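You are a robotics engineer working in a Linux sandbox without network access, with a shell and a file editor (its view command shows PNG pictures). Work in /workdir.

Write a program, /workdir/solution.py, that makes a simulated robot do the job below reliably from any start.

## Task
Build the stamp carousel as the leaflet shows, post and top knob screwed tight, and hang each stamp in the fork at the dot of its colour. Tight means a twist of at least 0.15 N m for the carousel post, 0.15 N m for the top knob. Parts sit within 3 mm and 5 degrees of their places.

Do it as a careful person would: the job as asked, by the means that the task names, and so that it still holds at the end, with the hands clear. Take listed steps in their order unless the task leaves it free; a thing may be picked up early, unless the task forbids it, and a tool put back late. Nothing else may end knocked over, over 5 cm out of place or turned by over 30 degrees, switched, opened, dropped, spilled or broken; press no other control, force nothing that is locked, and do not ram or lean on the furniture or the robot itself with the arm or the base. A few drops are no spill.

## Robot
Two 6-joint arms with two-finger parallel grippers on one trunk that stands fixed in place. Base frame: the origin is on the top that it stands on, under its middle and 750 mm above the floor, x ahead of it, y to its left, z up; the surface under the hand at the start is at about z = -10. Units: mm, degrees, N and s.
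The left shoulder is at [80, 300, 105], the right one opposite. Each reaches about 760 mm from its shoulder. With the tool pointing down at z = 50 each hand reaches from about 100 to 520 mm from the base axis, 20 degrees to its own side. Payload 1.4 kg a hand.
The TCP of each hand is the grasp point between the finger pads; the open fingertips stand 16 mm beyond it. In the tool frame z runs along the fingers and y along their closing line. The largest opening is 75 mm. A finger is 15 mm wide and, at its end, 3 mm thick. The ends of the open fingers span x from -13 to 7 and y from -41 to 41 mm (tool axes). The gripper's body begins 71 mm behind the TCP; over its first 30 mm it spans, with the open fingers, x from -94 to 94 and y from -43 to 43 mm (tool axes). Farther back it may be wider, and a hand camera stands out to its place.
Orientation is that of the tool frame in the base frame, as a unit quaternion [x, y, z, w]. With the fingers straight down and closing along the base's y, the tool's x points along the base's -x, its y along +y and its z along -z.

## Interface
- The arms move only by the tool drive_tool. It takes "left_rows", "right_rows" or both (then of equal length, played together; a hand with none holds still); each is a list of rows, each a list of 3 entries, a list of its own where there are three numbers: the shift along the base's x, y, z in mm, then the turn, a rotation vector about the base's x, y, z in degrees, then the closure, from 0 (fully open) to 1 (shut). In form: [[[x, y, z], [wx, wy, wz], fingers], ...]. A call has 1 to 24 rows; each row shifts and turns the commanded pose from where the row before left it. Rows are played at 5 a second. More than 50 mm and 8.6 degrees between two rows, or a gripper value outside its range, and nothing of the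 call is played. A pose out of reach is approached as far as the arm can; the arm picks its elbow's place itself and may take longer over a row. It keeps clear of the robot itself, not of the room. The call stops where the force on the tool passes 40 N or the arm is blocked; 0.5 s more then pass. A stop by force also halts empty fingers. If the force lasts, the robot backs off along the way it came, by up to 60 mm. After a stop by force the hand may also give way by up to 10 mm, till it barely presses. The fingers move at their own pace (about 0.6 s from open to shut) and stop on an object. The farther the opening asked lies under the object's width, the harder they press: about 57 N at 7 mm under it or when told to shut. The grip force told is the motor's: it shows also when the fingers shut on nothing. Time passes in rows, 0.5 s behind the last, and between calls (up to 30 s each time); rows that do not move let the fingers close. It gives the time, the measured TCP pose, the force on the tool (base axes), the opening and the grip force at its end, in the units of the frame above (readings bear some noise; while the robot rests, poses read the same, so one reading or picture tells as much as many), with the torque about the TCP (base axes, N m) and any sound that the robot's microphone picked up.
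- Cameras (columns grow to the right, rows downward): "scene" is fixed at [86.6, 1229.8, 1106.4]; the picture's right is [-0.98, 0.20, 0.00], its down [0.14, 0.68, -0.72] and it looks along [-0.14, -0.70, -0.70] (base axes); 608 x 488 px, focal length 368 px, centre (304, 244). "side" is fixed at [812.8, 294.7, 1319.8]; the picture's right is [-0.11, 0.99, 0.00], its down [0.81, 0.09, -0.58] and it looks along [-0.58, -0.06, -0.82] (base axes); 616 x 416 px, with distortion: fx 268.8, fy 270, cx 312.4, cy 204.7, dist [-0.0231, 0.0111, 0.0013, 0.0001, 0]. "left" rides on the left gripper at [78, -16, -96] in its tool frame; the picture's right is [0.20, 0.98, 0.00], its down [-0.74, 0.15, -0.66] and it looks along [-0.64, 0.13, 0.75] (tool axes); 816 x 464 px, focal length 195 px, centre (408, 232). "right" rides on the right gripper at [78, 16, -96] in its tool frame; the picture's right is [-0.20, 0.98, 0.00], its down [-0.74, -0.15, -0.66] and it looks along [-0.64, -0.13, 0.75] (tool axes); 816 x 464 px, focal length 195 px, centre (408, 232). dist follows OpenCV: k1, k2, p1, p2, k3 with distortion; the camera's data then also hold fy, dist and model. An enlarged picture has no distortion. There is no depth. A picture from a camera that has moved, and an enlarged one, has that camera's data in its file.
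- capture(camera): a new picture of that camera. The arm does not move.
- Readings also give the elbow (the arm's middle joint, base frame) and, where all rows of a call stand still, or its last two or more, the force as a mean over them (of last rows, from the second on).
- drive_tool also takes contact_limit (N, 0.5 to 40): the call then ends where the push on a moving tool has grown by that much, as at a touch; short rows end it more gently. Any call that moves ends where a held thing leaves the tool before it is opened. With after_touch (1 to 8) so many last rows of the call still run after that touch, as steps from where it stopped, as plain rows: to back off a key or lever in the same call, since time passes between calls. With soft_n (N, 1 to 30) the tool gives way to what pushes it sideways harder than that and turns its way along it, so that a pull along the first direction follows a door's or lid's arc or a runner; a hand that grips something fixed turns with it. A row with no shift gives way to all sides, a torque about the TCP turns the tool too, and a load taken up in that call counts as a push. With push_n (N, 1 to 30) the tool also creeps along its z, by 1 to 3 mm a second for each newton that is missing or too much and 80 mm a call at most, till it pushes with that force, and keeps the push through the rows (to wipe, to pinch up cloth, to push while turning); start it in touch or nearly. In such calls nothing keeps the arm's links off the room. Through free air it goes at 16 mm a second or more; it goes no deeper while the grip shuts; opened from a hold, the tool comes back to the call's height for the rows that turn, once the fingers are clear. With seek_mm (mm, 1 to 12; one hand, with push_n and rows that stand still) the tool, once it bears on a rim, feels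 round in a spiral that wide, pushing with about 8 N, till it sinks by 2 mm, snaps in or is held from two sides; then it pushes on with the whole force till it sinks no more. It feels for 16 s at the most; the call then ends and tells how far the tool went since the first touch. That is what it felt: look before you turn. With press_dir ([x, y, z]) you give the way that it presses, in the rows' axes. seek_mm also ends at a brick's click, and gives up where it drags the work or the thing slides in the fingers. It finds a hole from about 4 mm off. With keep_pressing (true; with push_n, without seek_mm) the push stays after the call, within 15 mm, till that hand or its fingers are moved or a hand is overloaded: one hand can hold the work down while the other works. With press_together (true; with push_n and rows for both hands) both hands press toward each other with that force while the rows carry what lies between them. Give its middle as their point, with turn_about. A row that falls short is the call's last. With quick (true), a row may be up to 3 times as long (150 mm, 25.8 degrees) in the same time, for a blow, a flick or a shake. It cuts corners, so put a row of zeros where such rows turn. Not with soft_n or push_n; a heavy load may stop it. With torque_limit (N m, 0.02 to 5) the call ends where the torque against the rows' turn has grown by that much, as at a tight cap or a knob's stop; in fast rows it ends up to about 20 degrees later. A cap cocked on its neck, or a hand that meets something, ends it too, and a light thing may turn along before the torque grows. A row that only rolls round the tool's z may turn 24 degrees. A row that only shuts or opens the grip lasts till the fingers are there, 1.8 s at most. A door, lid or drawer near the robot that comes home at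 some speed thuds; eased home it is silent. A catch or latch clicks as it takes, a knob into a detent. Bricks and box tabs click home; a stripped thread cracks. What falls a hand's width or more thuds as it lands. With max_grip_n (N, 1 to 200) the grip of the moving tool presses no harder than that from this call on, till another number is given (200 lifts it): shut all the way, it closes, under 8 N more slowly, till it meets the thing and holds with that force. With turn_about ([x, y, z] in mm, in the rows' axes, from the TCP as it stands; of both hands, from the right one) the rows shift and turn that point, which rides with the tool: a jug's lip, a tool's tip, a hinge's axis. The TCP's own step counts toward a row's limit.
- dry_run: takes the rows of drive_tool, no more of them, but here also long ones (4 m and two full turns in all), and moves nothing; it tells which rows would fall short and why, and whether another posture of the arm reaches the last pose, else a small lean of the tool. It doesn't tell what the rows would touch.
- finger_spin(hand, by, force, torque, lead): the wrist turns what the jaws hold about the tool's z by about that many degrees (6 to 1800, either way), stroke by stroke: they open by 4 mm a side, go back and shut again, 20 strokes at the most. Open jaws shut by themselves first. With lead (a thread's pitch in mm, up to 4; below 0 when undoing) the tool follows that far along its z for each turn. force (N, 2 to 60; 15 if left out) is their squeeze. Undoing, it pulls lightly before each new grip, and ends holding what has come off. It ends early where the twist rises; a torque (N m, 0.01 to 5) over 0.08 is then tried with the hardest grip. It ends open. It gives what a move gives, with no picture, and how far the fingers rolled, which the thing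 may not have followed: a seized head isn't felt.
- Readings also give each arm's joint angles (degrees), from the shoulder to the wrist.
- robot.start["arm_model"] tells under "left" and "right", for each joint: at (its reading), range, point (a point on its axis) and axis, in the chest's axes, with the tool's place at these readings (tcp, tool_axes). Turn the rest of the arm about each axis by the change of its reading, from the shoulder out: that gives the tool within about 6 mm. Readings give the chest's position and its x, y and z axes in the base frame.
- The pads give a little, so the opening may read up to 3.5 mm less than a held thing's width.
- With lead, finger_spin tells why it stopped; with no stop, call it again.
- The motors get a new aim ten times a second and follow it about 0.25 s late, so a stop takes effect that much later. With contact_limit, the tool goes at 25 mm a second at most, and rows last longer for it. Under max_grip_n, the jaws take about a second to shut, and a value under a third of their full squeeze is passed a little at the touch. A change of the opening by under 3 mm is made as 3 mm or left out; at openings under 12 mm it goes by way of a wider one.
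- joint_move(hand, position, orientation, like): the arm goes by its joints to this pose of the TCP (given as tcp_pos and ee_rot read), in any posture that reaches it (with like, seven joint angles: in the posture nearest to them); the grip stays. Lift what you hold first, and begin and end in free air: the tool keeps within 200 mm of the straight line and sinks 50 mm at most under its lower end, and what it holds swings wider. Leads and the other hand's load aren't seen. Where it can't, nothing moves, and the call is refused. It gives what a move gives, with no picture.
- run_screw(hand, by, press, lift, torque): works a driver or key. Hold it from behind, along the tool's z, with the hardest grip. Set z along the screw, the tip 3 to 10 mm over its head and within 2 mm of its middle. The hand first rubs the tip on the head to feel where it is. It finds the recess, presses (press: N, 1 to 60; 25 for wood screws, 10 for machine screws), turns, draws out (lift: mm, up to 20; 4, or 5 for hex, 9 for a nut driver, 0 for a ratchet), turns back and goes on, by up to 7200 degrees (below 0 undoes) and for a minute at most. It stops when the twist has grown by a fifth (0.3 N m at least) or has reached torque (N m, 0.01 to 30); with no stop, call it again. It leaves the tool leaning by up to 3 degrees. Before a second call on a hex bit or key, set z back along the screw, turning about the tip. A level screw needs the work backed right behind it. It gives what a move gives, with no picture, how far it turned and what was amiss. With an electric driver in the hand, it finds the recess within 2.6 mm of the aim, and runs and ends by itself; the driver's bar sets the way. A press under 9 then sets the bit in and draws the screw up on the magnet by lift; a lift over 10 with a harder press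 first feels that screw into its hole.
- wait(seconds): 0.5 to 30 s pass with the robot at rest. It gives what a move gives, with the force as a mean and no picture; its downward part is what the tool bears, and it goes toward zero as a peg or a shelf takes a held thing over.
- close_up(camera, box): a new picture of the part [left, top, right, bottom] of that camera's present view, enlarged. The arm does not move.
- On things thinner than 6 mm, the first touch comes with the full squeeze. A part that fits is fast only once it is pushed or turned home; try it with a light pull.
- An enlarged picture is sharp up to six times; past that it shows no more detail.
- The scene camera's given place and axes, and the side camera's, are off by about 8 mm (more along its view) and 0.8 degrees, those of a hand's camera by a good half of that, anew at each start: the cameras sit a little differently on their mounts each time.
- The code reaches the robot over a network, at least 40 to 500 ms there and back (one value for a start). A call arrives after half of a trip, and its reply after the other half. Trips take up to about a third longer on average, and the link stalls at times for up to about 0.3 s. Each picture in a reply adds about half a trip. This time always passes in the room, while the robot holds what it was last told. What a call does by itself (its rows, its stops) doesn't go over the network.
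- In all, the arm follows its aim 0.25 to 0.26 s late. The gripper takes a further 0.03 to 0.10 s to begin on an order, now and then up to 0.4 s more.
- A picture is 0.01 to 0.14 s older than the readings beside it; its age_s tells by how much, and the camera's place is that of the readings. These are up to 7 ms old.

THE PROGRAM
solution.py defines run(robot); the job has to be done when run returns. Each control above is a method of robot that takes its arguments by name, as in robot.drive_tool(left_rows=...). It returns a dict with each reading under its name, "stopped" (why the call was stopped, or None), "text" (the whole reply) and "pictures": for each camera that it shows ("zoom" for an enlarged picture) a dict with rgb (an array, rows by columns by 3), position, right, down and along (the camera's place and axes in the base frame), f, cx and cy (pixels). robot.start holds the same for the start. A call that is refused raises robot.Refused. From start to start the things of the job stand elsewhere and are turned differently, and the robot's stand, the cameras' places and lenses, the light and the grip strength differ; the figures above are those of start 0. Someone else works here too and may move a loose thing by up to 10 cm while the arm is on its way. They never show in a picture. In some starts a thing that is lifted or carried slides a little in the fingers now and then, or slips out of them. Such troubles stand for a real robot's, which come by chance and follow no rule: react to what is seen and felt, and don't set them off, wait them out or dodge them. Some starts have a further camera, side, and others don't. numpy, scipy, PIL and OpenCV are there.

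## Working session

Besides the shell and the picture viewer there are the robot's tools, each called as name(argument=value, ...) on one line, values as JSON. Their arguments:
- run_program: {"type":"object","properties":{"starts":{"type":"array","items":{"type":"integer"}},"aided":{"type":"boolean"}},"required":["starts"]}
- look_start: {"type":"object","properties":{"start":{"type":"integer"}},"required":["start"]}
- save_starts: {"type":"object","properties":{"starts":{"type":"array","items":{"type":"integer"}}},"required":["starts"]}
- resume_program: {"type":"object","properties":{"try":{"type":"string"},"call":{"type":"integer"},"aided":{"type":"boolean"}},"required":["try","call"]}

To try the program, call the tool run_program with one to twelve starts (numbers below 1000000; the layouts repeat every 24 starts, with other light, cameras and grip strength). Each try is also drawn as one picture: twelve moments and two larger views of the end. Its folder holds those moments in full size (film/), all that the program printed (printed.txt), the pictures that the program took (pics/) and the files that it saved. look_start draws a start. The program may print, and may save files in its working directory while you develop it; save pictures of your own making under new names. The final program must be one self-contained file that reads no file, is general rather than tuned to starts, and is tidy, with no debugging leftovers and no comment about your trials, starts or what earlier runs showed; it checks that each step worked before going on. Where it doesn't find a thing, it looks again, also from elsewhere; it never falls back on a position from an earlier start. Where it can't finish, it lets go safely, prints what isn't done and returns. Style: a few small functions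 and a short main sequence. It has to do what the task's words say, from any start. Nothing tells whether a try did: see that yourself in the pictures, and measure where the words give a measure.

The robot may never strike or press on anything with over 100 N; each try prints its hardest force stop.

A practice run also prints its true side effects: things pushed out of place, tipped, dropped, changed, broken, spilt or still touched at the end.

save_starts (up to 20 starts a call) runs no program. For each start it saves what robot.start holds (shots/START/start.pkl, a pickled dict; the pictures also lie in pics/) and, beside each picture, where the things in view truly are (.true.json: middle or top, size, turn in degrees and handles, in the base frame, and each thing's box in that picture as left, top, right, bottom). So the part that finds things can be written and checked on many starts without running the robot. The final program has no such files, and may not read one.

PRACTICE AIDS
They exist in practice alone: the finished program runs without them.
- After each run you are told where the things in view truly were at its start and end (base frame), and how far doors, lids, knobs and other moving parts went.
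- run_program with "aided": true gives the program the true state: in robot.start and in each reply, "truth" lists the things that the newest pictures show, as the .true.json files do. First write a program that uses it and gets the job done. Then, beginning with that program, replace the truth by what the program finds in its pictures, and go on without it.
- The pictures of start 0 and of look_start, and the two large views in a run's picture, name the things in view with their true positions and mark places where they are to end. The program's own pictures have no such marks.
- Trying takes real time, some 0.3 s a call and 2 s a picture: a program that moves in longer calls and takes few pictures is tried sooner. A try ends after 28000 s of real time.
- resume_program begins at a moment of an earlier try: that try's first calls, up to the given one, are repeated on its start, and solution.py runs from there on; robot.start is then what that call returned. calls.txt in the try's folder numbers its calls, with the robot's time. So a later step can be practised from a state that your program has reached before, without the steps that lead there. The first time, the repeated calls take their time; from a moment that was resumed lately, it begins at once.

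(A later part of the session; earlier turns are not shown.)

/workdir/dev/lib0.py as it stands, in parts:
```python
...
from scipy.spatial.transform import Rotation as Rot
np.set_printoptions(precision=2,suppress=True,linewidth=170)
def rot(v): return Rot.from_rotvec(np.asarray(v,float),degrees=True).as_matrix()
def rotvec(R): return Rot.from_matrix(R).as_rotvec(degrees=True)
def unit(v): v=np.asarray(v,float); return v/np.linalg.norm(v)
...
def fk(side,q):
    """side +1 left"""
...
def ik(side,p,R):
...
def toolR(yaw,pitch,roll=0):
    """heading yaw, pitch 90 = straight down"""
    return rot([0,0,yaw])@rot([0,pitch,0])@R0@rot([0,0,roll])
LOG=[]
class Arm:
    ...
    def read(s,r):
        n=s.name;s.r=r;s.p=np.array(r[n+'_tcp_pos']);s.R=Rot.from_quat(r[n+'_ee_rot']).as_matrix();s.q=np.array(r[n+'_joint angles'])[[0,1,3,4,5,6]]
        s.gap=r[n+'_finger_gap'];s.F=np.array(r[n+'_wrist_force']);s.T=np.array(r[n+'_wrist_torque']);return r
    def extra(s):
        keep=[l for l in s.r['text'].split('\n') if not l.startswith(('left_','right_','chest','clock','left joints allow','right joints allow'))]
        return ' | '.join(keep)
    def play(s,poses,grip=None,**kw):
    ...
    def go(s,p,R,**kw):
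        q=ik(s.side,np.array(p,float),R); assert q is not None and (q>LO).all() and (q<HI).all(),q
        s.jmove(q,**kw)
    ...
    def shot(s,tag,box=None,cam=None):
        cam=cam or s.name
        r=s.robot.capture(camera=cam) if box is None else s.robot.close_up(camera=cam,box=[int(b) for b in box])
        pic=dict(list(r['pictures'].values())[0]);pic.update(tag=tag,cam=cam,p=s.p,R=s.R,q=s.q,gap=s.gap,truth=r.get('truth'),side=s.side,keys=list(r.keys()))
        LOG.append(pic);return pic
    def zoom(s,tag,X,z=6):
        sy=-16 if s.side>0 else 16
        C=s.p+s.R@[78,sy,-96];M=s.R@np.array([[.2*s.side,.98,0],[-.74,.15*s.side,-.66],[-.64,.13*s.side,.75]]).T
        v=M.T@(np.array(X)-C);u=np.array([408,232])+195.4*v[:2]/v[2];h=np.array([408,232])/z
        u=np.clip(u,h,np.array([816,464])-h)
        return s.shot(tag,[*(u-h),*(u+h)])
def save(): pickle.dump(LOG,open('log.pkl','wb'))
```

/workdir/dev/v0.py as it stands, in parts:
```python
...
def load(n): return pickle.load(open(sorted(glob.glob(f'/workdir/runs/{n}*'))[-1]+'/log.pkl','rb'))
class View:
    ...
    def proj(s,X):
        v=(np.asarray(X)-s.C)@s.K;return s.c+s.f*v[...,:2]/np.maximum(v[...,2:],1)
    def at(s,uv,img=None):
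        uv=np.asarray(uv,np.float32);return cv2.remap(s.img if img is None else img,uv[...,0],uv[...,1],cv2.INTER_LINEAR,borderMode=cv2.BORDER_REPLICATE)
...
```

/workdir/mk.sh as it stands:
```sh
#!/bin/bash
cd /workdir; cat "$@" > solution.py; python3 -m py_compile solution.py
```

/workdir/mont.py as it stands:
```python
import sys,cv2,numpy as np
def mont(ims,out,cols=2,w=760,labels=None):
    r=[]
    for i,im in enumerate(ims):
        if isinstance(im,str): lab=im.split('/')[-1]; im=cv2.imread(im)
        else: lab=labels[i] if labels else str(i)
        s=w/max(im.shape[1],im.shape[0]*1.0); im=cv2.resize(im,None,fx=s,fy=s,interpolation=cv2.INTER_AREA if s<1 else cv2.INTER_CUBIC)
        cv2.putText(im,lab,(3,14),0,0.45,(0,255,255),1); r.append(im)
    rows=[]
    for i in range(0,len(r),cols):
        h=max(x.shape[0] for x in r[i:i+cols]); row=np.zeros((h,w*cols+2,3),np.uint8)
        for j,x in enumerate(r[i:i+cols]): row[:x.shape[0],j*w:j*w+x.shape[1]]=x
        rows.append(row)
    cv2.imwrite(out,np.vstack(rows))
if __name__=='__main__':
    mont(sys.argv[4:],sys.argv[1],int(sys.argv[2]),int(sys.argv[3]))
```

```bash
cd /workdir && cat > dev/a3.py <<'E'
from v0 import *
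def frames(side,q):
    p,R,P=fk(side,q);A=rot([0,0,-side*q[0]]);y=A[:,1];B=A@rot([0,q[1]+q[2]+q[3]-90,0])
    ax=np.array([[0,0,-side],y,y,y,side*B[:,2],-side*R[:,2]]);pt=np.array([[60,300*side,105],*P,P[3]])
    return p,R,pt,ax
def prep(d):
    q=ik(d['side'],d['p'],d['R']);p,R,pt,ax=frames(d['side'],q);d['qq']=q
    d['J']=np.vstack([np.cross(ax,p-pt).T*np.pi/180,ax.T])
    M=[(1.3,(pt[1]+pt[2])/2,2),(1.0,(pt[2]+pt[3])/2,3),(.45,pt[4],4),(.9,p-44*R[:,0]-110*R[:,2],5),(.2,p-80*R[:,2],6)]
    d['tau']=np.array([sum(np.cross(c-pt[i],[0,0,-9.81*m])@ax[i]/1000 for m,c,n in M if i<n) for i in range(6)])
def resid(d,x,terms,W,WR):
    i=0;dq=np.zeros(6);tw=np.zeros(6);cam=np.zeros(6)
    for t in terms:
        n=SZ[t];a=x[i:i+n];i+=n
        if t=='off':dq+=a
        if t=='sag':dq[1:5]+=a*d['tau'][1:5]*[.2,.2,1,1]
        if t=='gain':dq+=a*np.radians(d['qq']-[40,0,100,60,90,0])
        if t=='base':tw+=np.r_[a[:3]*4+np.cross(np.radians(a[3:]),d['p']-[60,300*d['side'],0]),a[3:]]
        if t=='cam':cam=a*[4,4,4,1,1,1]
        if t=='sin6':dq[5]+=a[0]*np.sin(np.radians(d['qq'][5]))+a[1]*np.cos(np.radians(d['qq'][5]))
        if t=='len':
            P=fk(d['side'],d['qq'])[2];tw[:3]+=2*(a[0]*unit(P[1]-P[0])+a[1]*unit(P[2]-P[1])+a[2]*unit(P[3]-P[2]))
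    tw+=d['J']@dq;E=rot(tw[3:]);C=d['p']+tw[:3]+E@(d['C']-d['p']+d['R']@cam[:3]);E=E@rot(d['R']@cam[3:])
    wp=C+E@(d['wp']-d['C']);wR=E@d['wR']
    return np.r_[wp-W,rotvec(wR@WR.T)*3]
SZ=dict(off=6,sag=4,gain=6,base=6,cam=6,sin6=2,len=3)
if __name__=='__main__':
 for run,(t,D) in pickle.load(open('/workdir/dev/a1.pkl','rb')).items():
    W=np.array(t['centre'])-[0,0,5.5];WR=rot([0,0,t['yaw']-90]);D=[d for d in D if d['ok']>.7]
    for d in D:prep(d)
    for side in(1,-1):
      DD=[d for d in D if d['side']==side]
      for terms in(['off','cam'],['off','cam','sag'],['off','cam','base'],['off','cam','gain'],['off','cam','sag','base','gain','len','sin6']):
        n=sum(SZ[k] for k in terms)
        f=lambda x:np.r_[np.concatenate([resid(d,x,terms,W+x[-3:],WR) for d in DD]),x[:-3]*.15,x[-3:]]
        o=least_squares(f,np.zeros(n+3),loss='soft_l1',max_nfev=6);r=o.fun[:6*len(DD)].reshape(-1,6)
        print(run[4:],side,'+'.join(terms[2:]),'rms',r.std(0)/[1,1,1,3,3,3],o.x[:-3].round(1) if len(terms)<4 else '')
E
time python3 dev/a3.py
```

```text
start4 1  rms [0.99 1.1  1.72 0.22 0.18 0.26] [ 0.8 -1.1  1.2 -2.4  0.  -0.9  1.   0.9 -0.2  0.3 -0.3  0.4]
start4 1 sag rms [1.14 1.26 0.8  0.23 0.19 0.27] [ 0.7 -1.4  0.2 -1.7 -0.2 -0.9  1.   0.7  0.2  0.2 -0.3  0.4  0.5  0.4  0.1  0.4]
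start4 1 base rms [0.93 1.06 0.78 0.18 0.15 0.25] [ 0.1 -0.3 -0.2 -1.6 -0.5 -1.1  1.1  1.   0.1  0.3 -0.3  0.5 -1.1  0.2 -1.1  0.3 -0.7 -0.1]
start4 1 gain rms [1.11 1.12 0.78 0.21 0.21 0.22] [ 0.6 -0.6  0.1 -1.1 -0.4 -0.9  0.9  0.7  0.4  0.2 -0.2  0.5  0.2  0.7  0.1 -0.5 -0.3 -0.2]
start4 1 sag+base+gain+len+sin6 rms [0.98 1.14 0.65 0.21 0.21 0.22] 
start4 -1  rms [1.19 1.2  1.18 0.25 0.27 0.28] [ 0.6  0.4 -0.1 -1.1  1.  -0.   2.   0.3 -3.  -0.   0.1 -0. ]
start4 -1 sag rms [1.42 1.05 1.08 0.18 0.23 0.25] [ 0.6 -1.1 -0.4 -0.7  1.  -0.1  1.6  0.3 -1.7  0.   0.3 -0.1  0.5  0.2  0.7  0.7]
start4 -1 base rms [1.21 1.21 0.97 0.17 0.2  0.24] [-0.   0.4 -0.3 -0.9  0.3 -0.1  1.7  0.3 -2.2  0.1  0.4 -0.2 -0.8 -0.2 -0.1 -0.4 -0.7 -0. ]
start4 -1 gain rms [1.28 1.02 1.13 0.19 0.19 0.2 ] [ 0.6 -0.6 -0.1 -0.3  1.  -0.1  1.6  0.2 -1.5  0.   0.4 -0.1 -0.1  0.9  0.1 -1.1 -0.8 -0.1]
start4 -1 sag+base+gain+len+sin6 rms [2.01 1.52 0.97 0.15 0.16 0.21] 
start25 1  rms [1.1  1.   0.88 0.3  0.15 0.3 ] [ 0.9 -0.5  1.2 -1.7  1.7 -0.1 -0.  -0.   0.6 -0.3  0.1  0.1]
start25 1 sag rms [1.01 0.91 0.63 0.28 0.19 0.3 ] [ 0.7 -0.1  0.2 -1.2  1.3 -0.2 -0.  -0.1  0.8 -0.5  0.1  0.2  0.1  0.4 -0.   0.2]
start25 1 base rms [0.79 0.85 0.38 0.18 0.16 0.27] [-0.   0.1  0.6 -1.4  1.  -0.5 -0.2  0.2  0.3 -0.2  0.2  0.3 -0.6 -0.6 -0.9  0.4 -0.7  0. ]
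start25 1 gain rms [1.07 0.96 0.73 0.36 0.15 0.22] [ 0.9 -0.7  0.9 -1.3  1.7 -0.1 -0.  -0.   1.2 -0.3  0.1  0.1 -0.3  0.6  0.1 -0.4 -0.8 -0.2]
start25 1 sag+base+gain+len+sin6 rms [0.78 0.8  0.25 0.13 0.1  0.21] 
start25 -1  rms [1.46 1.27 1.18 0.2  0.26 0.32] [ 0.1 -0.1  0.3 -0.8 -0.6 -0.8  0.3 -0.4 -1.2 -0.2 -0.3 -0.6]
start25 -1 sag rms [1.64 1.36 0.85 0.14 0.22 0.32] [ 0.2 -0.6 -0.1 -0.3 -0.5 -0.8  0.3 -0.3 -0.5 -0.2 -0.2 -0.6  0.3  0.   0.3  0.3]
start25 -1 base rms [1.91 1.53 1.33 0.18 0.25 0.31] [ 0.1 -0.1 -0.1 -0.2 -0.5 -0.7  0.2 -0.3 -0.4 -0.2 -0.2 -0.5 -0.  -0.3 -0.1  0.1 -0.3  0.1]
start25 -1 gain rms [1.33 1.11 0.72 0.12 0.19 0.22] [ 0.1 -0.6  0.3 -0.5 -0.6 -0.9  0.2 -0.4 -0.6 -0.1 -0.1 -0.6 -0.1  0.4 -0.1 -0.8 -0.9 -0.2]
start25 -1 sag+base+gain+len+sin6 rms [1.98 1.51 1.06 0.13 0.23 0.28] 
start53 1  rms [1.75 1.51 0.87 0.31 0.31 0.75] [-0.  -0.2  1.3 -1.6  0.6  0.3  0.5  0.1 -2.5 -0.4  0.5 -0.6]
start53 1 sag rms [1.78 1.49 0.86 0.28 0.26 0.75] [-0.  -0.5  0.3 -1.   0.7 -0.   0.5 -0.  -1.4 -0.3  0.5 -0.9  0.1  0.3  0.3  1.9]
start53 1 base rms [1.7  1.55 0.75 0.32 0.31 0.74] [-0.3 -0.3  0.7 -1.   0.3 -0.3  0.4 -0.  -2.5 -0.3  0.5 -0.9 -0.7 -0.7 -0.9  0.4 -0.1  0.3]
start53 1 gain rms [1.72 1.57 0.87 0.28 0.24 0.61] [-0.  -0.3  0.1 -0.3  0.7 -0.   0.4  0.1 -1.  -0.3  0.5 -0.8 -0.1  0.2  0.1 -0.9 -1.4 -0.5]
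start53 1 sag+base+gain+len+sin6 rms [1.81 1.87 0.74 0.29 0.24 0.61] 
start53 -1  rms [2.03 2.01 1.55 0.32 0.39 0.63] [-1.2  1.2  0.5  0.5 -2.7 -0.2  0.8 -0.7 -2.1 -0.   0.3 -0.4]
start53 -1 sag rms [2.45 2.07 2.54 0.34 0.38 0.67] [-0.8 -0.2  0.2  0.8 -1.6 -0.1  0.7 -0.6 -0.6 -0.3  0.2  0.2  0.4  0.3  0.5 -0.1]
start53 -1 base rms [1.83 1.82 1.2  0.25 0.41 0.6 ] [-0.4  1.   0.4  1.  -3.6  0.1  0.6 -0.5 -2.7  0.3  0.5 -0.2  2.8 -1.3 -1.1 -0.5 -1.  -0.4]
start53 -1 gain rms [1.61 1.83 1.88 0.26 0.39 0.43] [-0.9  0.8  0.3  1.  -2.4 -0.4  0.7 -0.8 -1.4 -0.1  0.1 -0.1 -0.3 -0.1 -0.6 -0.8 -0.6 -0.3]
start53 -1 sag+base+gain+len+sin6 rms [2.63 2.14 3.38 0.32 0.42 0.48] 
real	0m14.036s
user	0m14.186s
sys	0m0.052s
```

```bash
cd /workdir && python3 - <<'E'
s=open('dev/a3.py').read()
s=s.replace("        if t=='cam'","        if t=='play':dq+=a*d['sg']\n        if t=='gplay':dq[4:]+=a*np.tanh(d['tau'][4:]/[.03,.01])\n        if t=='cam'").replace("len=3)","len=3,play=6,gplay=2)")
s=s.replace(";D=[d for d in D if d['ok']>.7]","\n    for a,b in zip(D,D[1:]):b['sg']=np.clip((b['q']-a['q'])/2,-1,1) if a['side']==b['side'] else None\n    D=[d for d in D if d['ok']>.7 and d.get('sg') is not None]")
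s=s.replace("(['off','cam'],['off','cam','sag'],['off','cam','base'],['off','cam','gain'],['off','cam','sag','base','gain','len','sin6'])","(['off','cam','sag','play','gplay'],['off','cam','sag','play','gplay','base'],['off','cam','sag','base','gain','len','sin6','play','gplay'])")
s=s.replace("loss='soft_l1',max_nfev=6","method='lm'").replace("len(terms)<4","len(terms)==6").replace("'+'.join(terms[2:])","len(terms)")
open('dev/a3.py','w').write(s)
E
sed -i 's/linewidth=170/linewidth=250/' dev/lib0.py; time python3 dev/a3.py
```

```text
start4 1 5 rms [0.57 0.66 0.56 0.17 0.14 0.11] 
start4 1 6 rms [0.39 0.57 0.33 0.07 0.06 0.11] [-0.1  0.1  0.3 -2.8 -0.5 -1.3  1.1  1.   0.9  0.4 -0.2  0.6  0.2  0.3  0.2  0.8 -0.1 -0.  -0.  -0.1 -0.1 -0.2  0.  -0.  -1.8 -0.2  0.7 -0.1 -0.9  0.1]
start4 1 9 rms [0.39 0.55 0.31 0.07 0.06 0.1 ] 
start4 -1 5 rms [0.59 0.41 0.78 0.14 0.13 0.1 ] 
start4 -1 6 rms [0.45 0.34 0.35 0.07 0.07 0.07] [ 0.1  0.2 -0.3 -1.2  0.6 -1.3  1.4  0.9 -2.   0.1  0.5  1.   0.2  0.3  0.2  0.6 -0.2 -0.1 -0.  -0.1 -0.2 -0.2  0.  -0.  -1.   0.   0.2 -0.  -0.8  0.1]
start4 -1 9 rms [0.42 0.36 0.28 0.06 0.06 0.07] 
start25 1 5 rms [0.6  0.49 0.62 0.22 0.11 0.1 ] 
start25 1 6 rms [0.44 0.4  0.2  0.06 0.07 0.08] [ 0.   0.4  0.1 -1.4  1.  -0.6 -0.2  0.1  1.5 -0.3  0.2  0.   0.2  0.4  0.3  1.1 -0.2 -0.  -0.  -0.1 -0.1 -0.2 -0.  -0.  -0.6 -0.6  0.1  0.1 -1.1 -0. ]
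start25 1 9 rms [0.41 0.41 0.19 0.06 0.07 0.08] 
start25 -1 5 rms [0.63 0.52 0.64 0.12 0.08 0.12] 
start25 -1 6 rms [0.47 0.37 0.32 0.07 0.05 0.08] [-0.  -0.3  0.5 -1.5 -1.1  0.6 -0.  -1.3 -1.2 -0.1  0.1 -2.1  0.2  0.3  0.2  0.7 -0.2 -0.  -0.  -0.1 -0.1 -0.2  0.  -0.  -0.  -0.5 -0.1 -0.2 -0.6 -0. ]
start25 -1 9 rms [0.44 0.35 0.29 0.06 0.06 0.07] 
start53 1 5 rms [0.89 1.04 0.68 0.21 0.17 0.22] 
start53 1 6 rms [0.8  1.02 0.49 0.17 0.14 0.23] [-0.2  0.5  0.5 -0.5  0.2 -2.   0.3 -1.  -1.2 -0.3  0.6 -2.6 -0.  -0.5  0.3  1.2 -0.1 -0.   0.  -0.2 -0.2 -0.7 -0.   0.  -0.5 -0.4 -0.4  0.1 -0.8  0.2]
start53 1 9 rms [0.74 1.01 0.45 0.18 0.13 0.2 ] 
start53 -1 5 rms [1.18 1.41 1.28 0.2  0.19 0.26] 
start53 -1 6 rms [0.87 1.21 0.8  0.17 0.17 0.2 ] [-0.3  0.4  1.   0.7 -3.5  2.8  0.4 -2.3 -1.7  0.2  0.5 -3.   0.3 -0.1  0.2  0.1 -0.2 -0.1 -0.1 -0.1 -0.2 -0.5  0.1  0.1  2.7 -1.4 -0.1 -0.4 -0.9 -0.3]
start53 -1 9 rms [0.83 1.15 0.72 0.16 0.16 0.17] 
real	0m14.610s
user	0m14.770s
sys	0m0.036s
```

```bash
cd /workdir
sed -i "s/^        print(s.name,'t',\(.*\))$/        print(s.name,'t',\1,file=open('log.txt','a'))/" dev/lib0.py
cat > dev/e3.py <<'E'
def run(robot):
    L=Arm(robot,'left');R=Arm(robot,'right')
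    try:
        R.go([240,-130,175],toolR(55,42))
        for roll in(0,-45,-100,45,80):
          for g in ((0,1) if roll in(-100,80) else (0,)):
            L.go([300,90,150],toolR(-20,90,roll),grip=g)
            R.zoom(f'g{roll}',L.p+L.R@[-10,0,-60],1.6)
            if roll in(-100,80,0): R.zoom(f'f{roll}',L.p+L.R@[0,0,-10],5)
        for g in(0,.3,.6,.85,1):
            L.play([(L.cp,L.cR)]*2,grip=g);L.shot('own',[330,170,486,280])
    finally: save()
E
sed -i 's/toolR(55,42)/toolR(20,42)/' dev/e3.py; ./mk.sh dev/lib0.py dev/e3.py; python3 -c "
from solution import *
print(ik(-1,np.array([240,-130,175.]),toolR(20,42)))
for r in (0,-45,-100,45,80):print(ik(1,np.array([300,90,150.]),toolR(-20,90,r)))"
```

```text
[ 56.41 -34.79 126.58  46.42 116.17  26.26]
[38.66 20.12 75.11 84.77 90.   18.66]
[34.37 15.08 81.77 83.16 90.   59.37]
[ 33.94   5.93  92.66  81.41  90.   113.94]
[ 44.02  19.96  75.33  84.71  90.   -20.98]
[ 47.47  16.17  80.36  83.47  90.   -52.53]
```

run_program(starts=[53])

```text
start 53: the program ran to its end; ended at 28 s after 30 calls; force stops 0; side effects: none; picture: runs/008_start53/film.png
truly, at the start (base frame, mm): carousel foot middle [332.0, -119.0, 13.0], turned -91.0 degrees; brass collar middle [275.0, -26.0, 4.0], turned -122.0 degrees; red urgent stamp middle [377.0, -373.0, 37.0], turned -87.0 degrees; blue copy stamp middle [272.0, -225.0, 29.0], turned -114.0 degrees; green paid stamp middle [449.0, -401.0, 37.0], turned 67.0 degrees; yellow draft stamp middle [254.0, -302.0, 37.0], turned -87.0 degrees; purple filed stamp middle [325.0, -409.0, 37.0], turned 174.0 degrees; white sent stamp middle [412.0, -222.0, 29.0], turned -66.0 degrees; orange void stamp middle [149.0, -443.0, 29.0], turned -152.0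 degrees; black checked stamp middle [333.0, -225.0, 29.0], turned 22.0 degrees; stamp wheel middle [360.0, 138.0, 16.0], turned -87.0 degrees; nylon spacer middle [212.0, 122.0, 11.0], turned -30.0 degrees; carousel post middle [451.0, 34.0, 57.0], turned -87.0 degrees; top knob middle [236.0, 177.0, 19.0], turned 74.0 degrees; stamp board middle [345.0, -336.0, 3.0], turned -87.0 degrees; carousel parts board middle [335.0, 119.0, 8.0], turned -87.0 degrees
truly, at the end (base frame, mm): carousel foot middle [332.0, -119.0, 13.0], turned -91.0 degrees; brass collar middle [275.0, -26.0, 4.0], turned -122.0 degrees; red urgent stamp middle [377.0, -373.0, 37.0], turned -87.0 degrees; blue copy stamp middle [272.0, -225.0, 29.0], turned -114.0 degrees; green paid stamp middle [449.0, -401.0, 37.0], turned 67.0 degrees; yellow draft stamp middle [254.0, -302.0, 37.0], turned -87.0 degrees; purple filed stamp middle [325.0, -409.0, 37.0], turned 174.0 degrees; white sent stamp middle [412.0, -222.0, 29.0], turned -66.0 degrees; orange void stamp middle [149.0, -443.0, 29.0], turned -152.0 degrees; black checked stamp middle [333.0, -225.0, 29.0], turned 22.0 degrees; stamp wheel middle [360.0, 138.0, 16.0], turned -87.0 degrees; nylon spacer middle [212.0, 122.0, 11.0], turned -30.0 degrees; carousel post middle [451.0, 34.0, 57.0], turned -87.0 degrees; top knob middle [236.0, 177.0, 19.0], turned 74.0 degrees; carousel parts board middle [335.0, 119.0, 8.0], turned -87.0 degrees; stamp board middle [345.0, -336.0, 3.0], turned -87.0 degrees
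```

```bash
cd /workdir && python3 - <<'E'
import sys;sys.path.insert(0,'/workdir/dev')
from v0 import *
L=load('008');print([l['tag'] for l in L])
mont([(255*(l['rgb'][::-1,::-1,::-1]/255.)**.55).astype(np.uint8) for l in L[:12]],'pics/m.png',3,520,[l['tag'] for l in L])
E
```

```text
['g0', 'f0', 'g-45', 'g-100', 'f-100', 'g-100', 'f-100', 'g45', 'g80', 'f80', 'g80', 'f80', 'own', 'own', 'own', 'own', 'own']
```

View /workdir/pics/m.png

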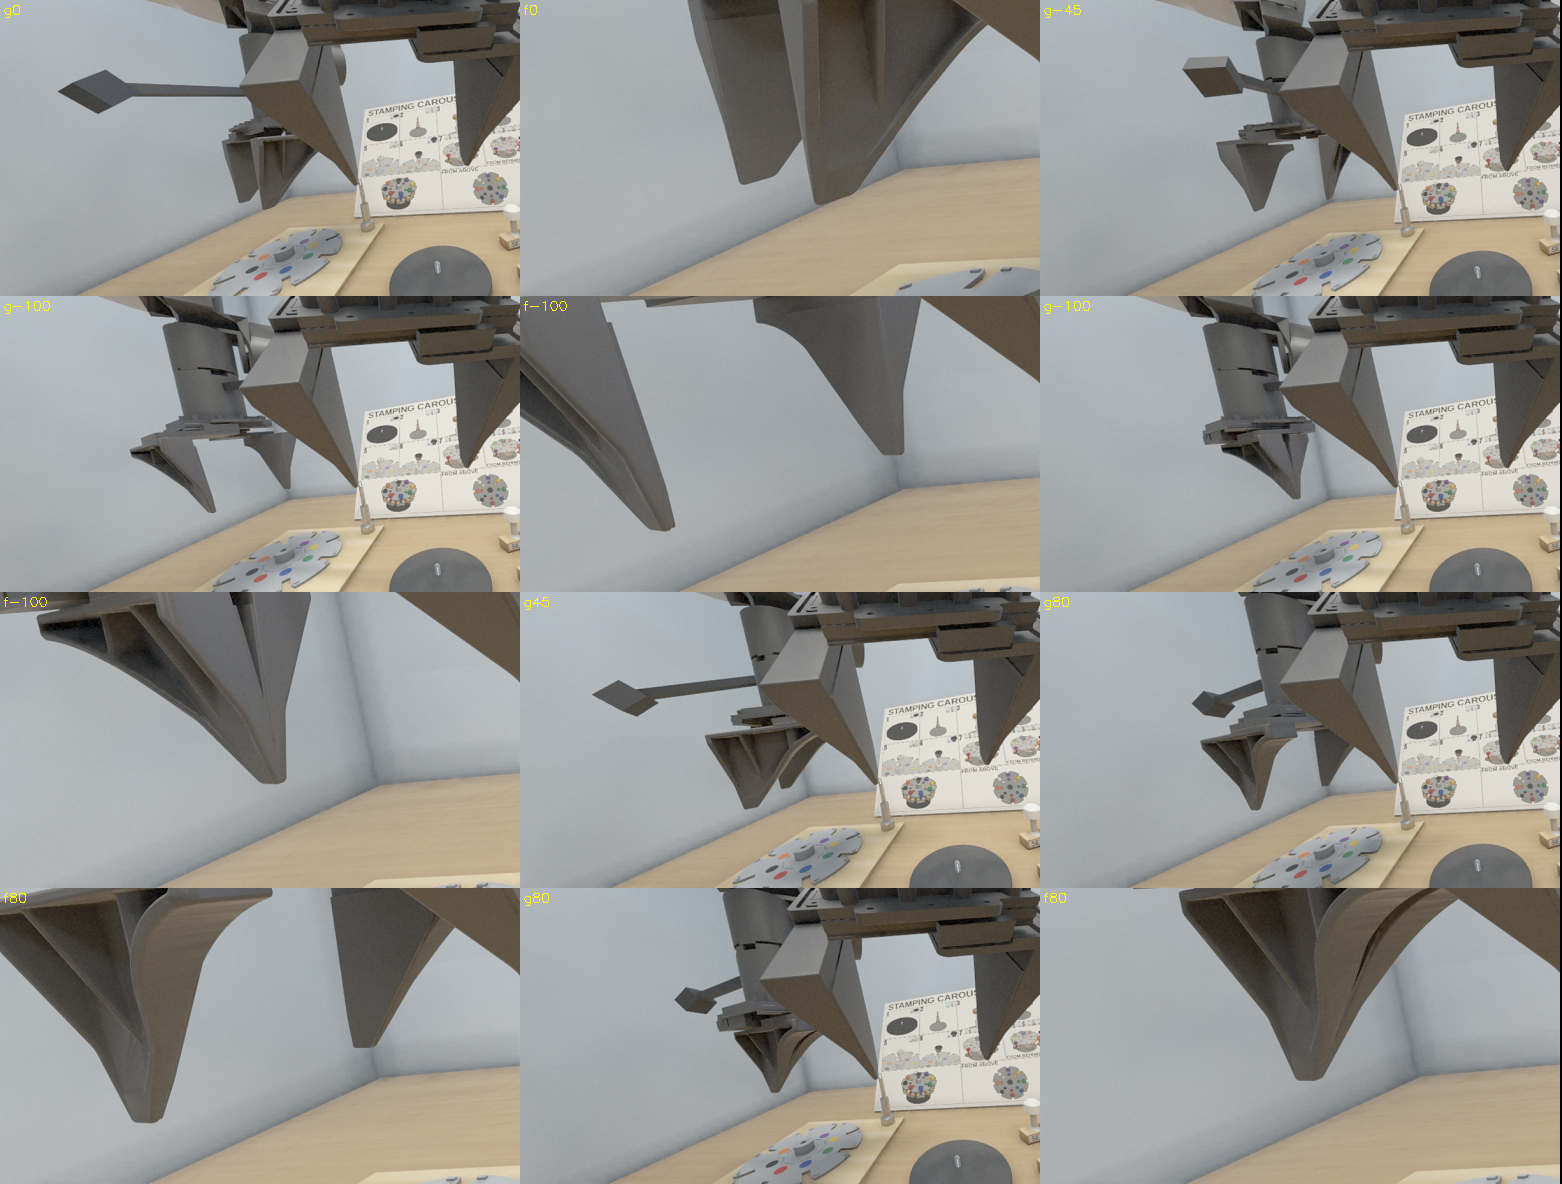

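```bash
cd /workdir && python3 - <<'E'
import sys;sys.path.insert(0,'/workdir/dev')
from v0 import *
import re
L=load('008')
logs=[l for l in open(glob.glob('runs/008*')[0]+'/log.txt') if l.startswith('left')]
def pose(k,roll):
    a=re.findall(r'\[([^\]]*)\]',logs[k]);g=lambda s:np.array(s.split(),float)
    return g(a[0])+g(a[1]),rot(g(a[2]))@toolR(-20,90,roll)
def rect(l,p,R,y,x0,x1,z0,z1,s,front=False):
    v=View(l);X,Z=np.meshgrid(np.arange(x0,x1,1/s),np.arange(z0,z1,1/s));P=(np.dstack([0*X+y,X,Z]) if front else np.dstack([X,0*X+y,Z]))@R.T+p
    im=(255*(v.at(v.proj(P),v.rgb)[:,:,::-1]/255.)**.55).astype(np.uint8).copy()
    for x in range(x0,x1,20): im[::3,int((x-x0)*s)]=(0,0,255) if x==0 else 255;cv2.putText(im,str(x),(int((x-x0)*s),im.shape[0]-3),0,.35,(255,0,0))
    for z in range(z0,z1,20): im[int((z-z0)*s),::3]=(0,0,255) if z==0 else 255;cv2.putText(im,str(z),(0,int((z-z0)*s)),0,.35,(255,0,0))
    return im
p,R=pose(0,0);print(R.T@(View(L[0]).C-p))
a=rect(L[0],p,R,0,-120,120,-200,40,2.2);b=rect(L[1],p,R,-39,-80,20,-60,40,5.2)
print([l['gap'] for l in L[12:]])
mont([a,b]+[(255*(L[i]['rgb'][:,:,::-1]/255.)**.55).astype(np.uint8) for i in (12,14,15,16)],'pics/m.png',3,520)
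E
```

```text
[  83.02 -295.64  -43.52]
[75.0, 53.0, 30.0, 11.0, 0.0]
```

View /workdir/pics/m.png

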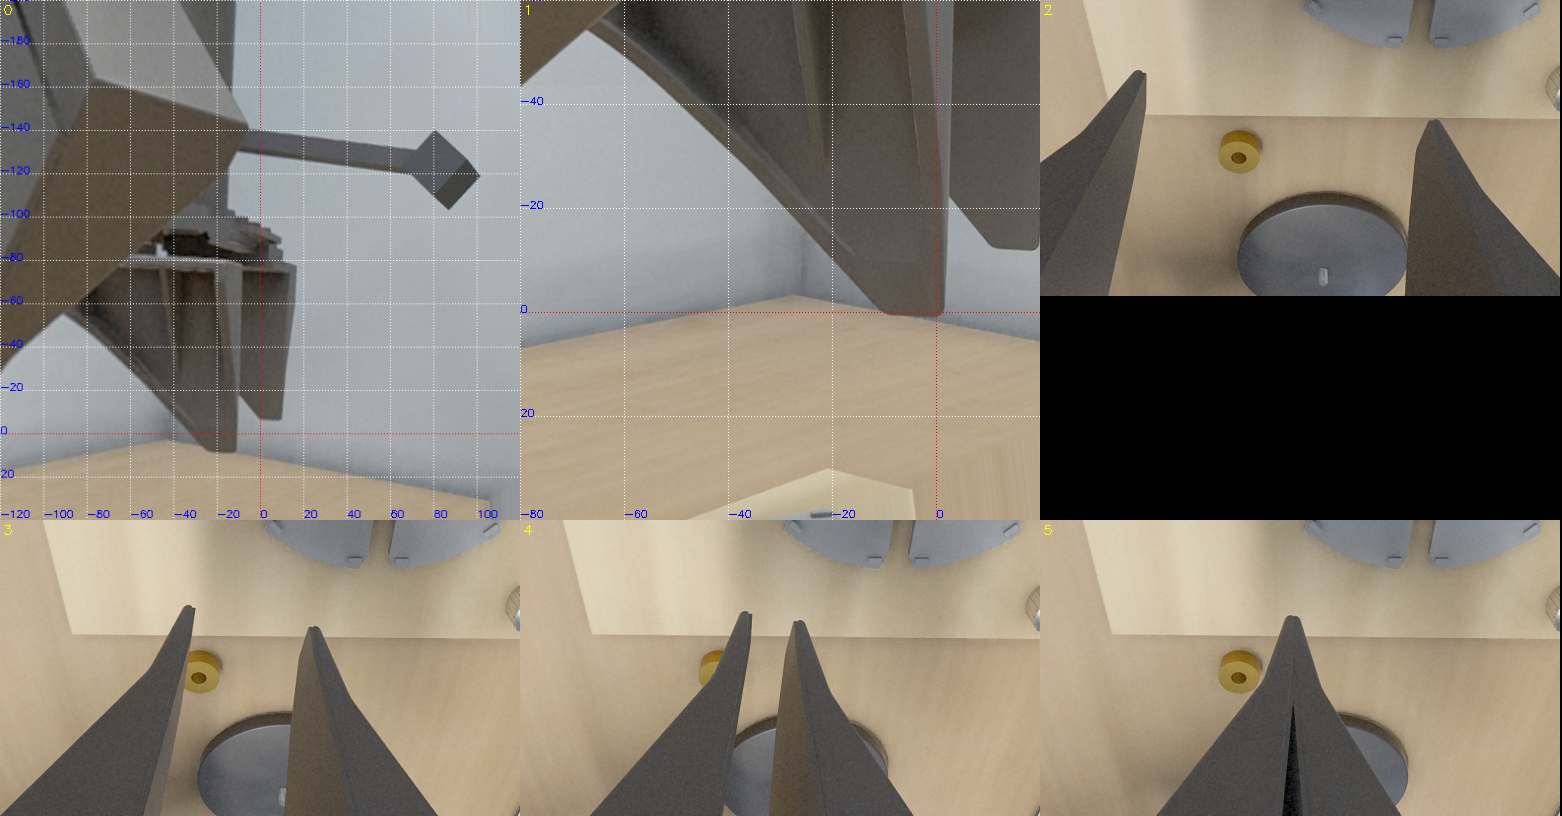

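```bash
cd /workdir
cat > dev/e4.py <<'E'
def run(robot):
    rng=np.random.default_rng(1)
    L=Arm(robot,'left')
    def do(tag,qs,**kw):
        q0=ik(1,L.p,L.R);L.play([fk(1,q)[:2] for q in qs],**kw)
        LOG.append(dict(tag=tag,q0=q0,c=qs[-1],q=ik(1,L.p,L.R),p=L.p,cp=L.cp,F=L.F,T=L.T,n=len(qs),t=L.r['clock'],rt=time.time()))
    try:
        for p,R in(([300,200,100],toolR(-20,90)),([470,330,80],toolR(0,85,40)),([200,200,120],toolR(-30,90,-50))):
            L.go(p,R);qb=ik(1,np.array(p,float),R);q=qb
            for k in range(24):
                q1=qb+rng.uniform(-2.5,2.5,6)*[1,1,1,1.5,1.5,2];n=int(rng.choice([2,4,8]))
                do('rand',[q+(q1-q)*(i+1)/n for i in range(n)]);q=q1
            for sg in(1,-1):
                for k in range(14):
                    q=q+sg*np.array([.15,.15,-.15,.3,.3,.4]);do('creep',[q])
            for hold in(1,2):
              for amp in(1,1.6):
                for k in range(4):
                    q1=qb+rng.uniform(-2,2,6);do('pre',[(q+q1)/2,q1]);q=q1
                    A=amp*np.array([.8,.8,-.8,1.6,1.6,2.]);m=22//hold
                    do(f'dither{hold}_{amp}',[q+A*(-1)**i*(1-i/m) for i in range(m) for _ in range(hold)]+[q])
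            r=L.read(robot.joint_move(hand='left',position=list(map(float,p)),orientation=Rot.from_matrix(R).as_quat().tolist()));L.cp,L.cR=np.array(p,float),R
            print(L.p-p,rotvec(L.R@R.T),L.F,L.extra(),r['clock'])
            do('after',[qb]);print(L.p-p,L.F,L.r['clock'])
    finally: save()
E
./mk.sh dev/lib0.py dev/e4.py
```

```text
(no output)
```

run_program(starts=[17,3], aided=true)

```text
start 17: the program ran to its end; ended at 553 s after 261 calls; force stops 0; side effects: none; picture: runs/009_start17/film.png
truly, at the start (base frame, mm): carousel foot middle [328.0, 163.0, 13.0], turned 36.0 degrees; brass collar middle [515.0, 188.0, 13.0], turned 63.0 degrees; red urgent stamp middle [211.0, -55.0, 37.0], turned -137.0 degrees; blue copy stamp middle [208.0, 28.0, 37.0], turned 38.0 degrees; green paid stamp middle [252.0, -99.0, 37.0], turned -137.0 degrees; yellow draft stamp middle [185.0, 85.0, 37.0], turned -137.0 degrees; purple filed stamp middle [151.0, -9.0, 37.0], turned 150.0 degrees; white sent stamp middle [339.0, 12.0, 29.0], turned -122.0 degrees; orange void stamp middle [107.0, 28.0, 37.0], turned 143.0 degrees; black checked stamp middle [289.0, -37.0, 37.0], turned 82.0 degrees; stamp wheel middle [586.0, 298.0, 17.0], turned -136.0 degrees; nylon spacer middle [502.0, 393.0, 12.0], turned -144.0 degrees; carousel post middle [528.0, 106.0, 8.0], turned 54.0 degrees; top knob middle [479.0, 532.0, 12.0], turned 132.0 degrees; carousel parts board middle [555.0, 304.0, 9.0], turned -136.0 degrees; stamp board middle [219.0, -7.0, 3.0], turned -137.0 degrees
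truly, at the end (base frame, mm): carousel foot middle [328.0, 163.0, 13.0], turned 36.0 degrees; brass collar middle [515.0, 188.0, 13.0], turned 63.0 degrees; red urgent stamp middle [211.0, -55.0, 37.0], turned -137.0 degrees; blue copy stamp middle [208.0, 28.0, 37.0], turned 38.0 degrees; green paid stamp middle [252.0, -99.0, 37.0], turned -137.0 degrees; yellow draft stamp middle [185.0, 85.0, 37.0], turned -137.0 degrees; purple filed stamp middle [151.0, -9.0, 37.0], turned 150.0 degrees; white sent stamp middle [339.0, 12.0, 29.0], turned -122.0 degrees; orange void stamp middle [107.0, 28.0, 37.0], turned 143.0 degrees; black checked stamp middle [289.0, -37.0, 37.0], turned 82.0 degrees; stamp wheel middle [586.0, 298.0, 17.0], turned -136.0 degrees; nylon spacer middle [502.0, 393.0, 12.0], turned -144.0 degrees; carousel post middle [528.0, 106.0, 8.0], turned 54.0 degrees; top knob middle [479.0, 532.0, 12.0], turned 132.0 degrees; stamp board middle [219.0, -7.0, 3.0], turned -137.0 degrees; carousel leaflet middle [581.0, -53.0, 132.0], turned -138.0 degrees
[-4.5  6.  -1.2] [ 0.66  0.46 -0.51] [-4.8  3.6 -2. ]  183.5
[-4.6  5.7 -1.3] [-4.3  2.8 -2.8] 184.5
[ 1.9 -5.6 -5.9] [-0.84  0.06  0.3 ] [-0.5 -0.6 -1.4]  369.0
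[ 0.7 -4.6 -5.9] [-0.9 -0.8 -2.7] 370.0
[1.3 1.1 1.1] [ 1.04  0.07 -1.36] [ 4.6 -4.2  2.9]  552.1
[1.1 0.7 0.9] [ 3.3 -4.2  3.4] 553.1

start 3: the program ran to its end; ended at 493 s after 261 calls; force stops 0; side effects: none; picture: runs/009_start3/film.png
truly, at the start (base frame, mm): carousel foot middle [395.0, 155.0, 8.0], turned 43.0 degrees; brass collar middle [455.0, 247.0, 0.0], turned -110.0 degrees; red urgent stamp middle [237.0, -94.0, 32.0], turned -125.0 degrees; blue copy stamp middle [284.0, 76.0, 29.0], turned -156.0 degrees; green paid stamp middle [285.0, -130.0, 32.0], turned -107.0 degrees; yellow draft stamp middle [209.0, 71.0, 32.0], turned -132.0 degrees; purple filed stamp middle [166.0, -61.0, 29.0], turned -164.0 degrees; white sent stamp middle [330.0, -64.0, 32.0], turned -55.0 degrees; orange void stamp middle [131.0, 54.0, 30.0], turned -21.0 degrees; black checked stamp middle [290.0, 13.0, 32.0], turned 57.0 degrees; stamp wheel middle [624.0, 292.0, 12.0], turned -134.0 degrees; nylon spacer middle [447.0, 499.0, -1.0], turned -162.0 degrees; carousel post middle [611.0, 154.0, 53.0], turned -134.0 degrees; top knob middle [403.0, 554.0, 7.0], turned -179.0 degrees; carousel parts board middle [593.0, 297.0, 4.0], turned -134.0 degrees; stamp board middle [251.0, -17.0, -2.0], turned -132.0 degrees
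truly, at the end (base frame, mm): carousel foot middle [395.0, 155.0, 8.0], turned 43.0 degrees; brass collar middle [455.0, 247.0, 0.0], turned -110.0 degrees; red urgent stamp middle [237.0, -94.0, 32.0], turned -125.0 degrees; blue copy stamp middle [284.0, 76.0, 29.0], turned -156.0 degrees; green paid stamp middle [285.0, -130.0, 32.0], turned -107.0 degrees; yellow draft stamp middle [209.0, 71.0, 32.0], turned -132.0 degrees; purple filed stamp middle [166.0, -61.0, 29.0], turned -164.0 degrees; white sent stamp middle [330.0, -64.0, 32.0], turned -55.0 degrees; orange void stamp middle [131.0, 54.0, 30.0], turned -21.0 degrees; black checked stamp middle [290.0, 13.0, 32.0], turned 57.0 degrees; stamp wheel middle [624.0, 292.0, 12.0], turned -134.0 degrees; nylon spacer middle [447.0, 499.0, -1.0], turned -162.0 degrees; carousel post middle [611.0, 154.0, 53.0], turned -134.0 degrees; top knob middle [403.0, 554.0, 7.0], turned -179.0 degrees; stamp board middle [251.0, -17.0, -2.0], turned -132.0 degrees; carousel leaflet middle [604.0, -57.0, 127.0], turned -134.0 degrees
[-2.9  6.7  1. ] [ 0.58  0.01 -0.39] [-4.6  3.9 -2.4]  163.7
[-3.1  6.2  0.8] [-5.   3.8 -1.2] 164.6
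[ 1.8 -6.6 -7.5] [-1.04  0.13  0.04] [ 0.7 -1.5 -1.8]  328.5
[-0.8 -5.4 -7. ] [-2.5 -1.5 -2. ] 329.3
[1.8 1.2 1.7] [ 1.15  0.09 -1.47] [ 2.3 -3.5  3.8]  492.0
[1.7 0.6 2. ] [ 2.9 -3.   3.7] 492.8
```

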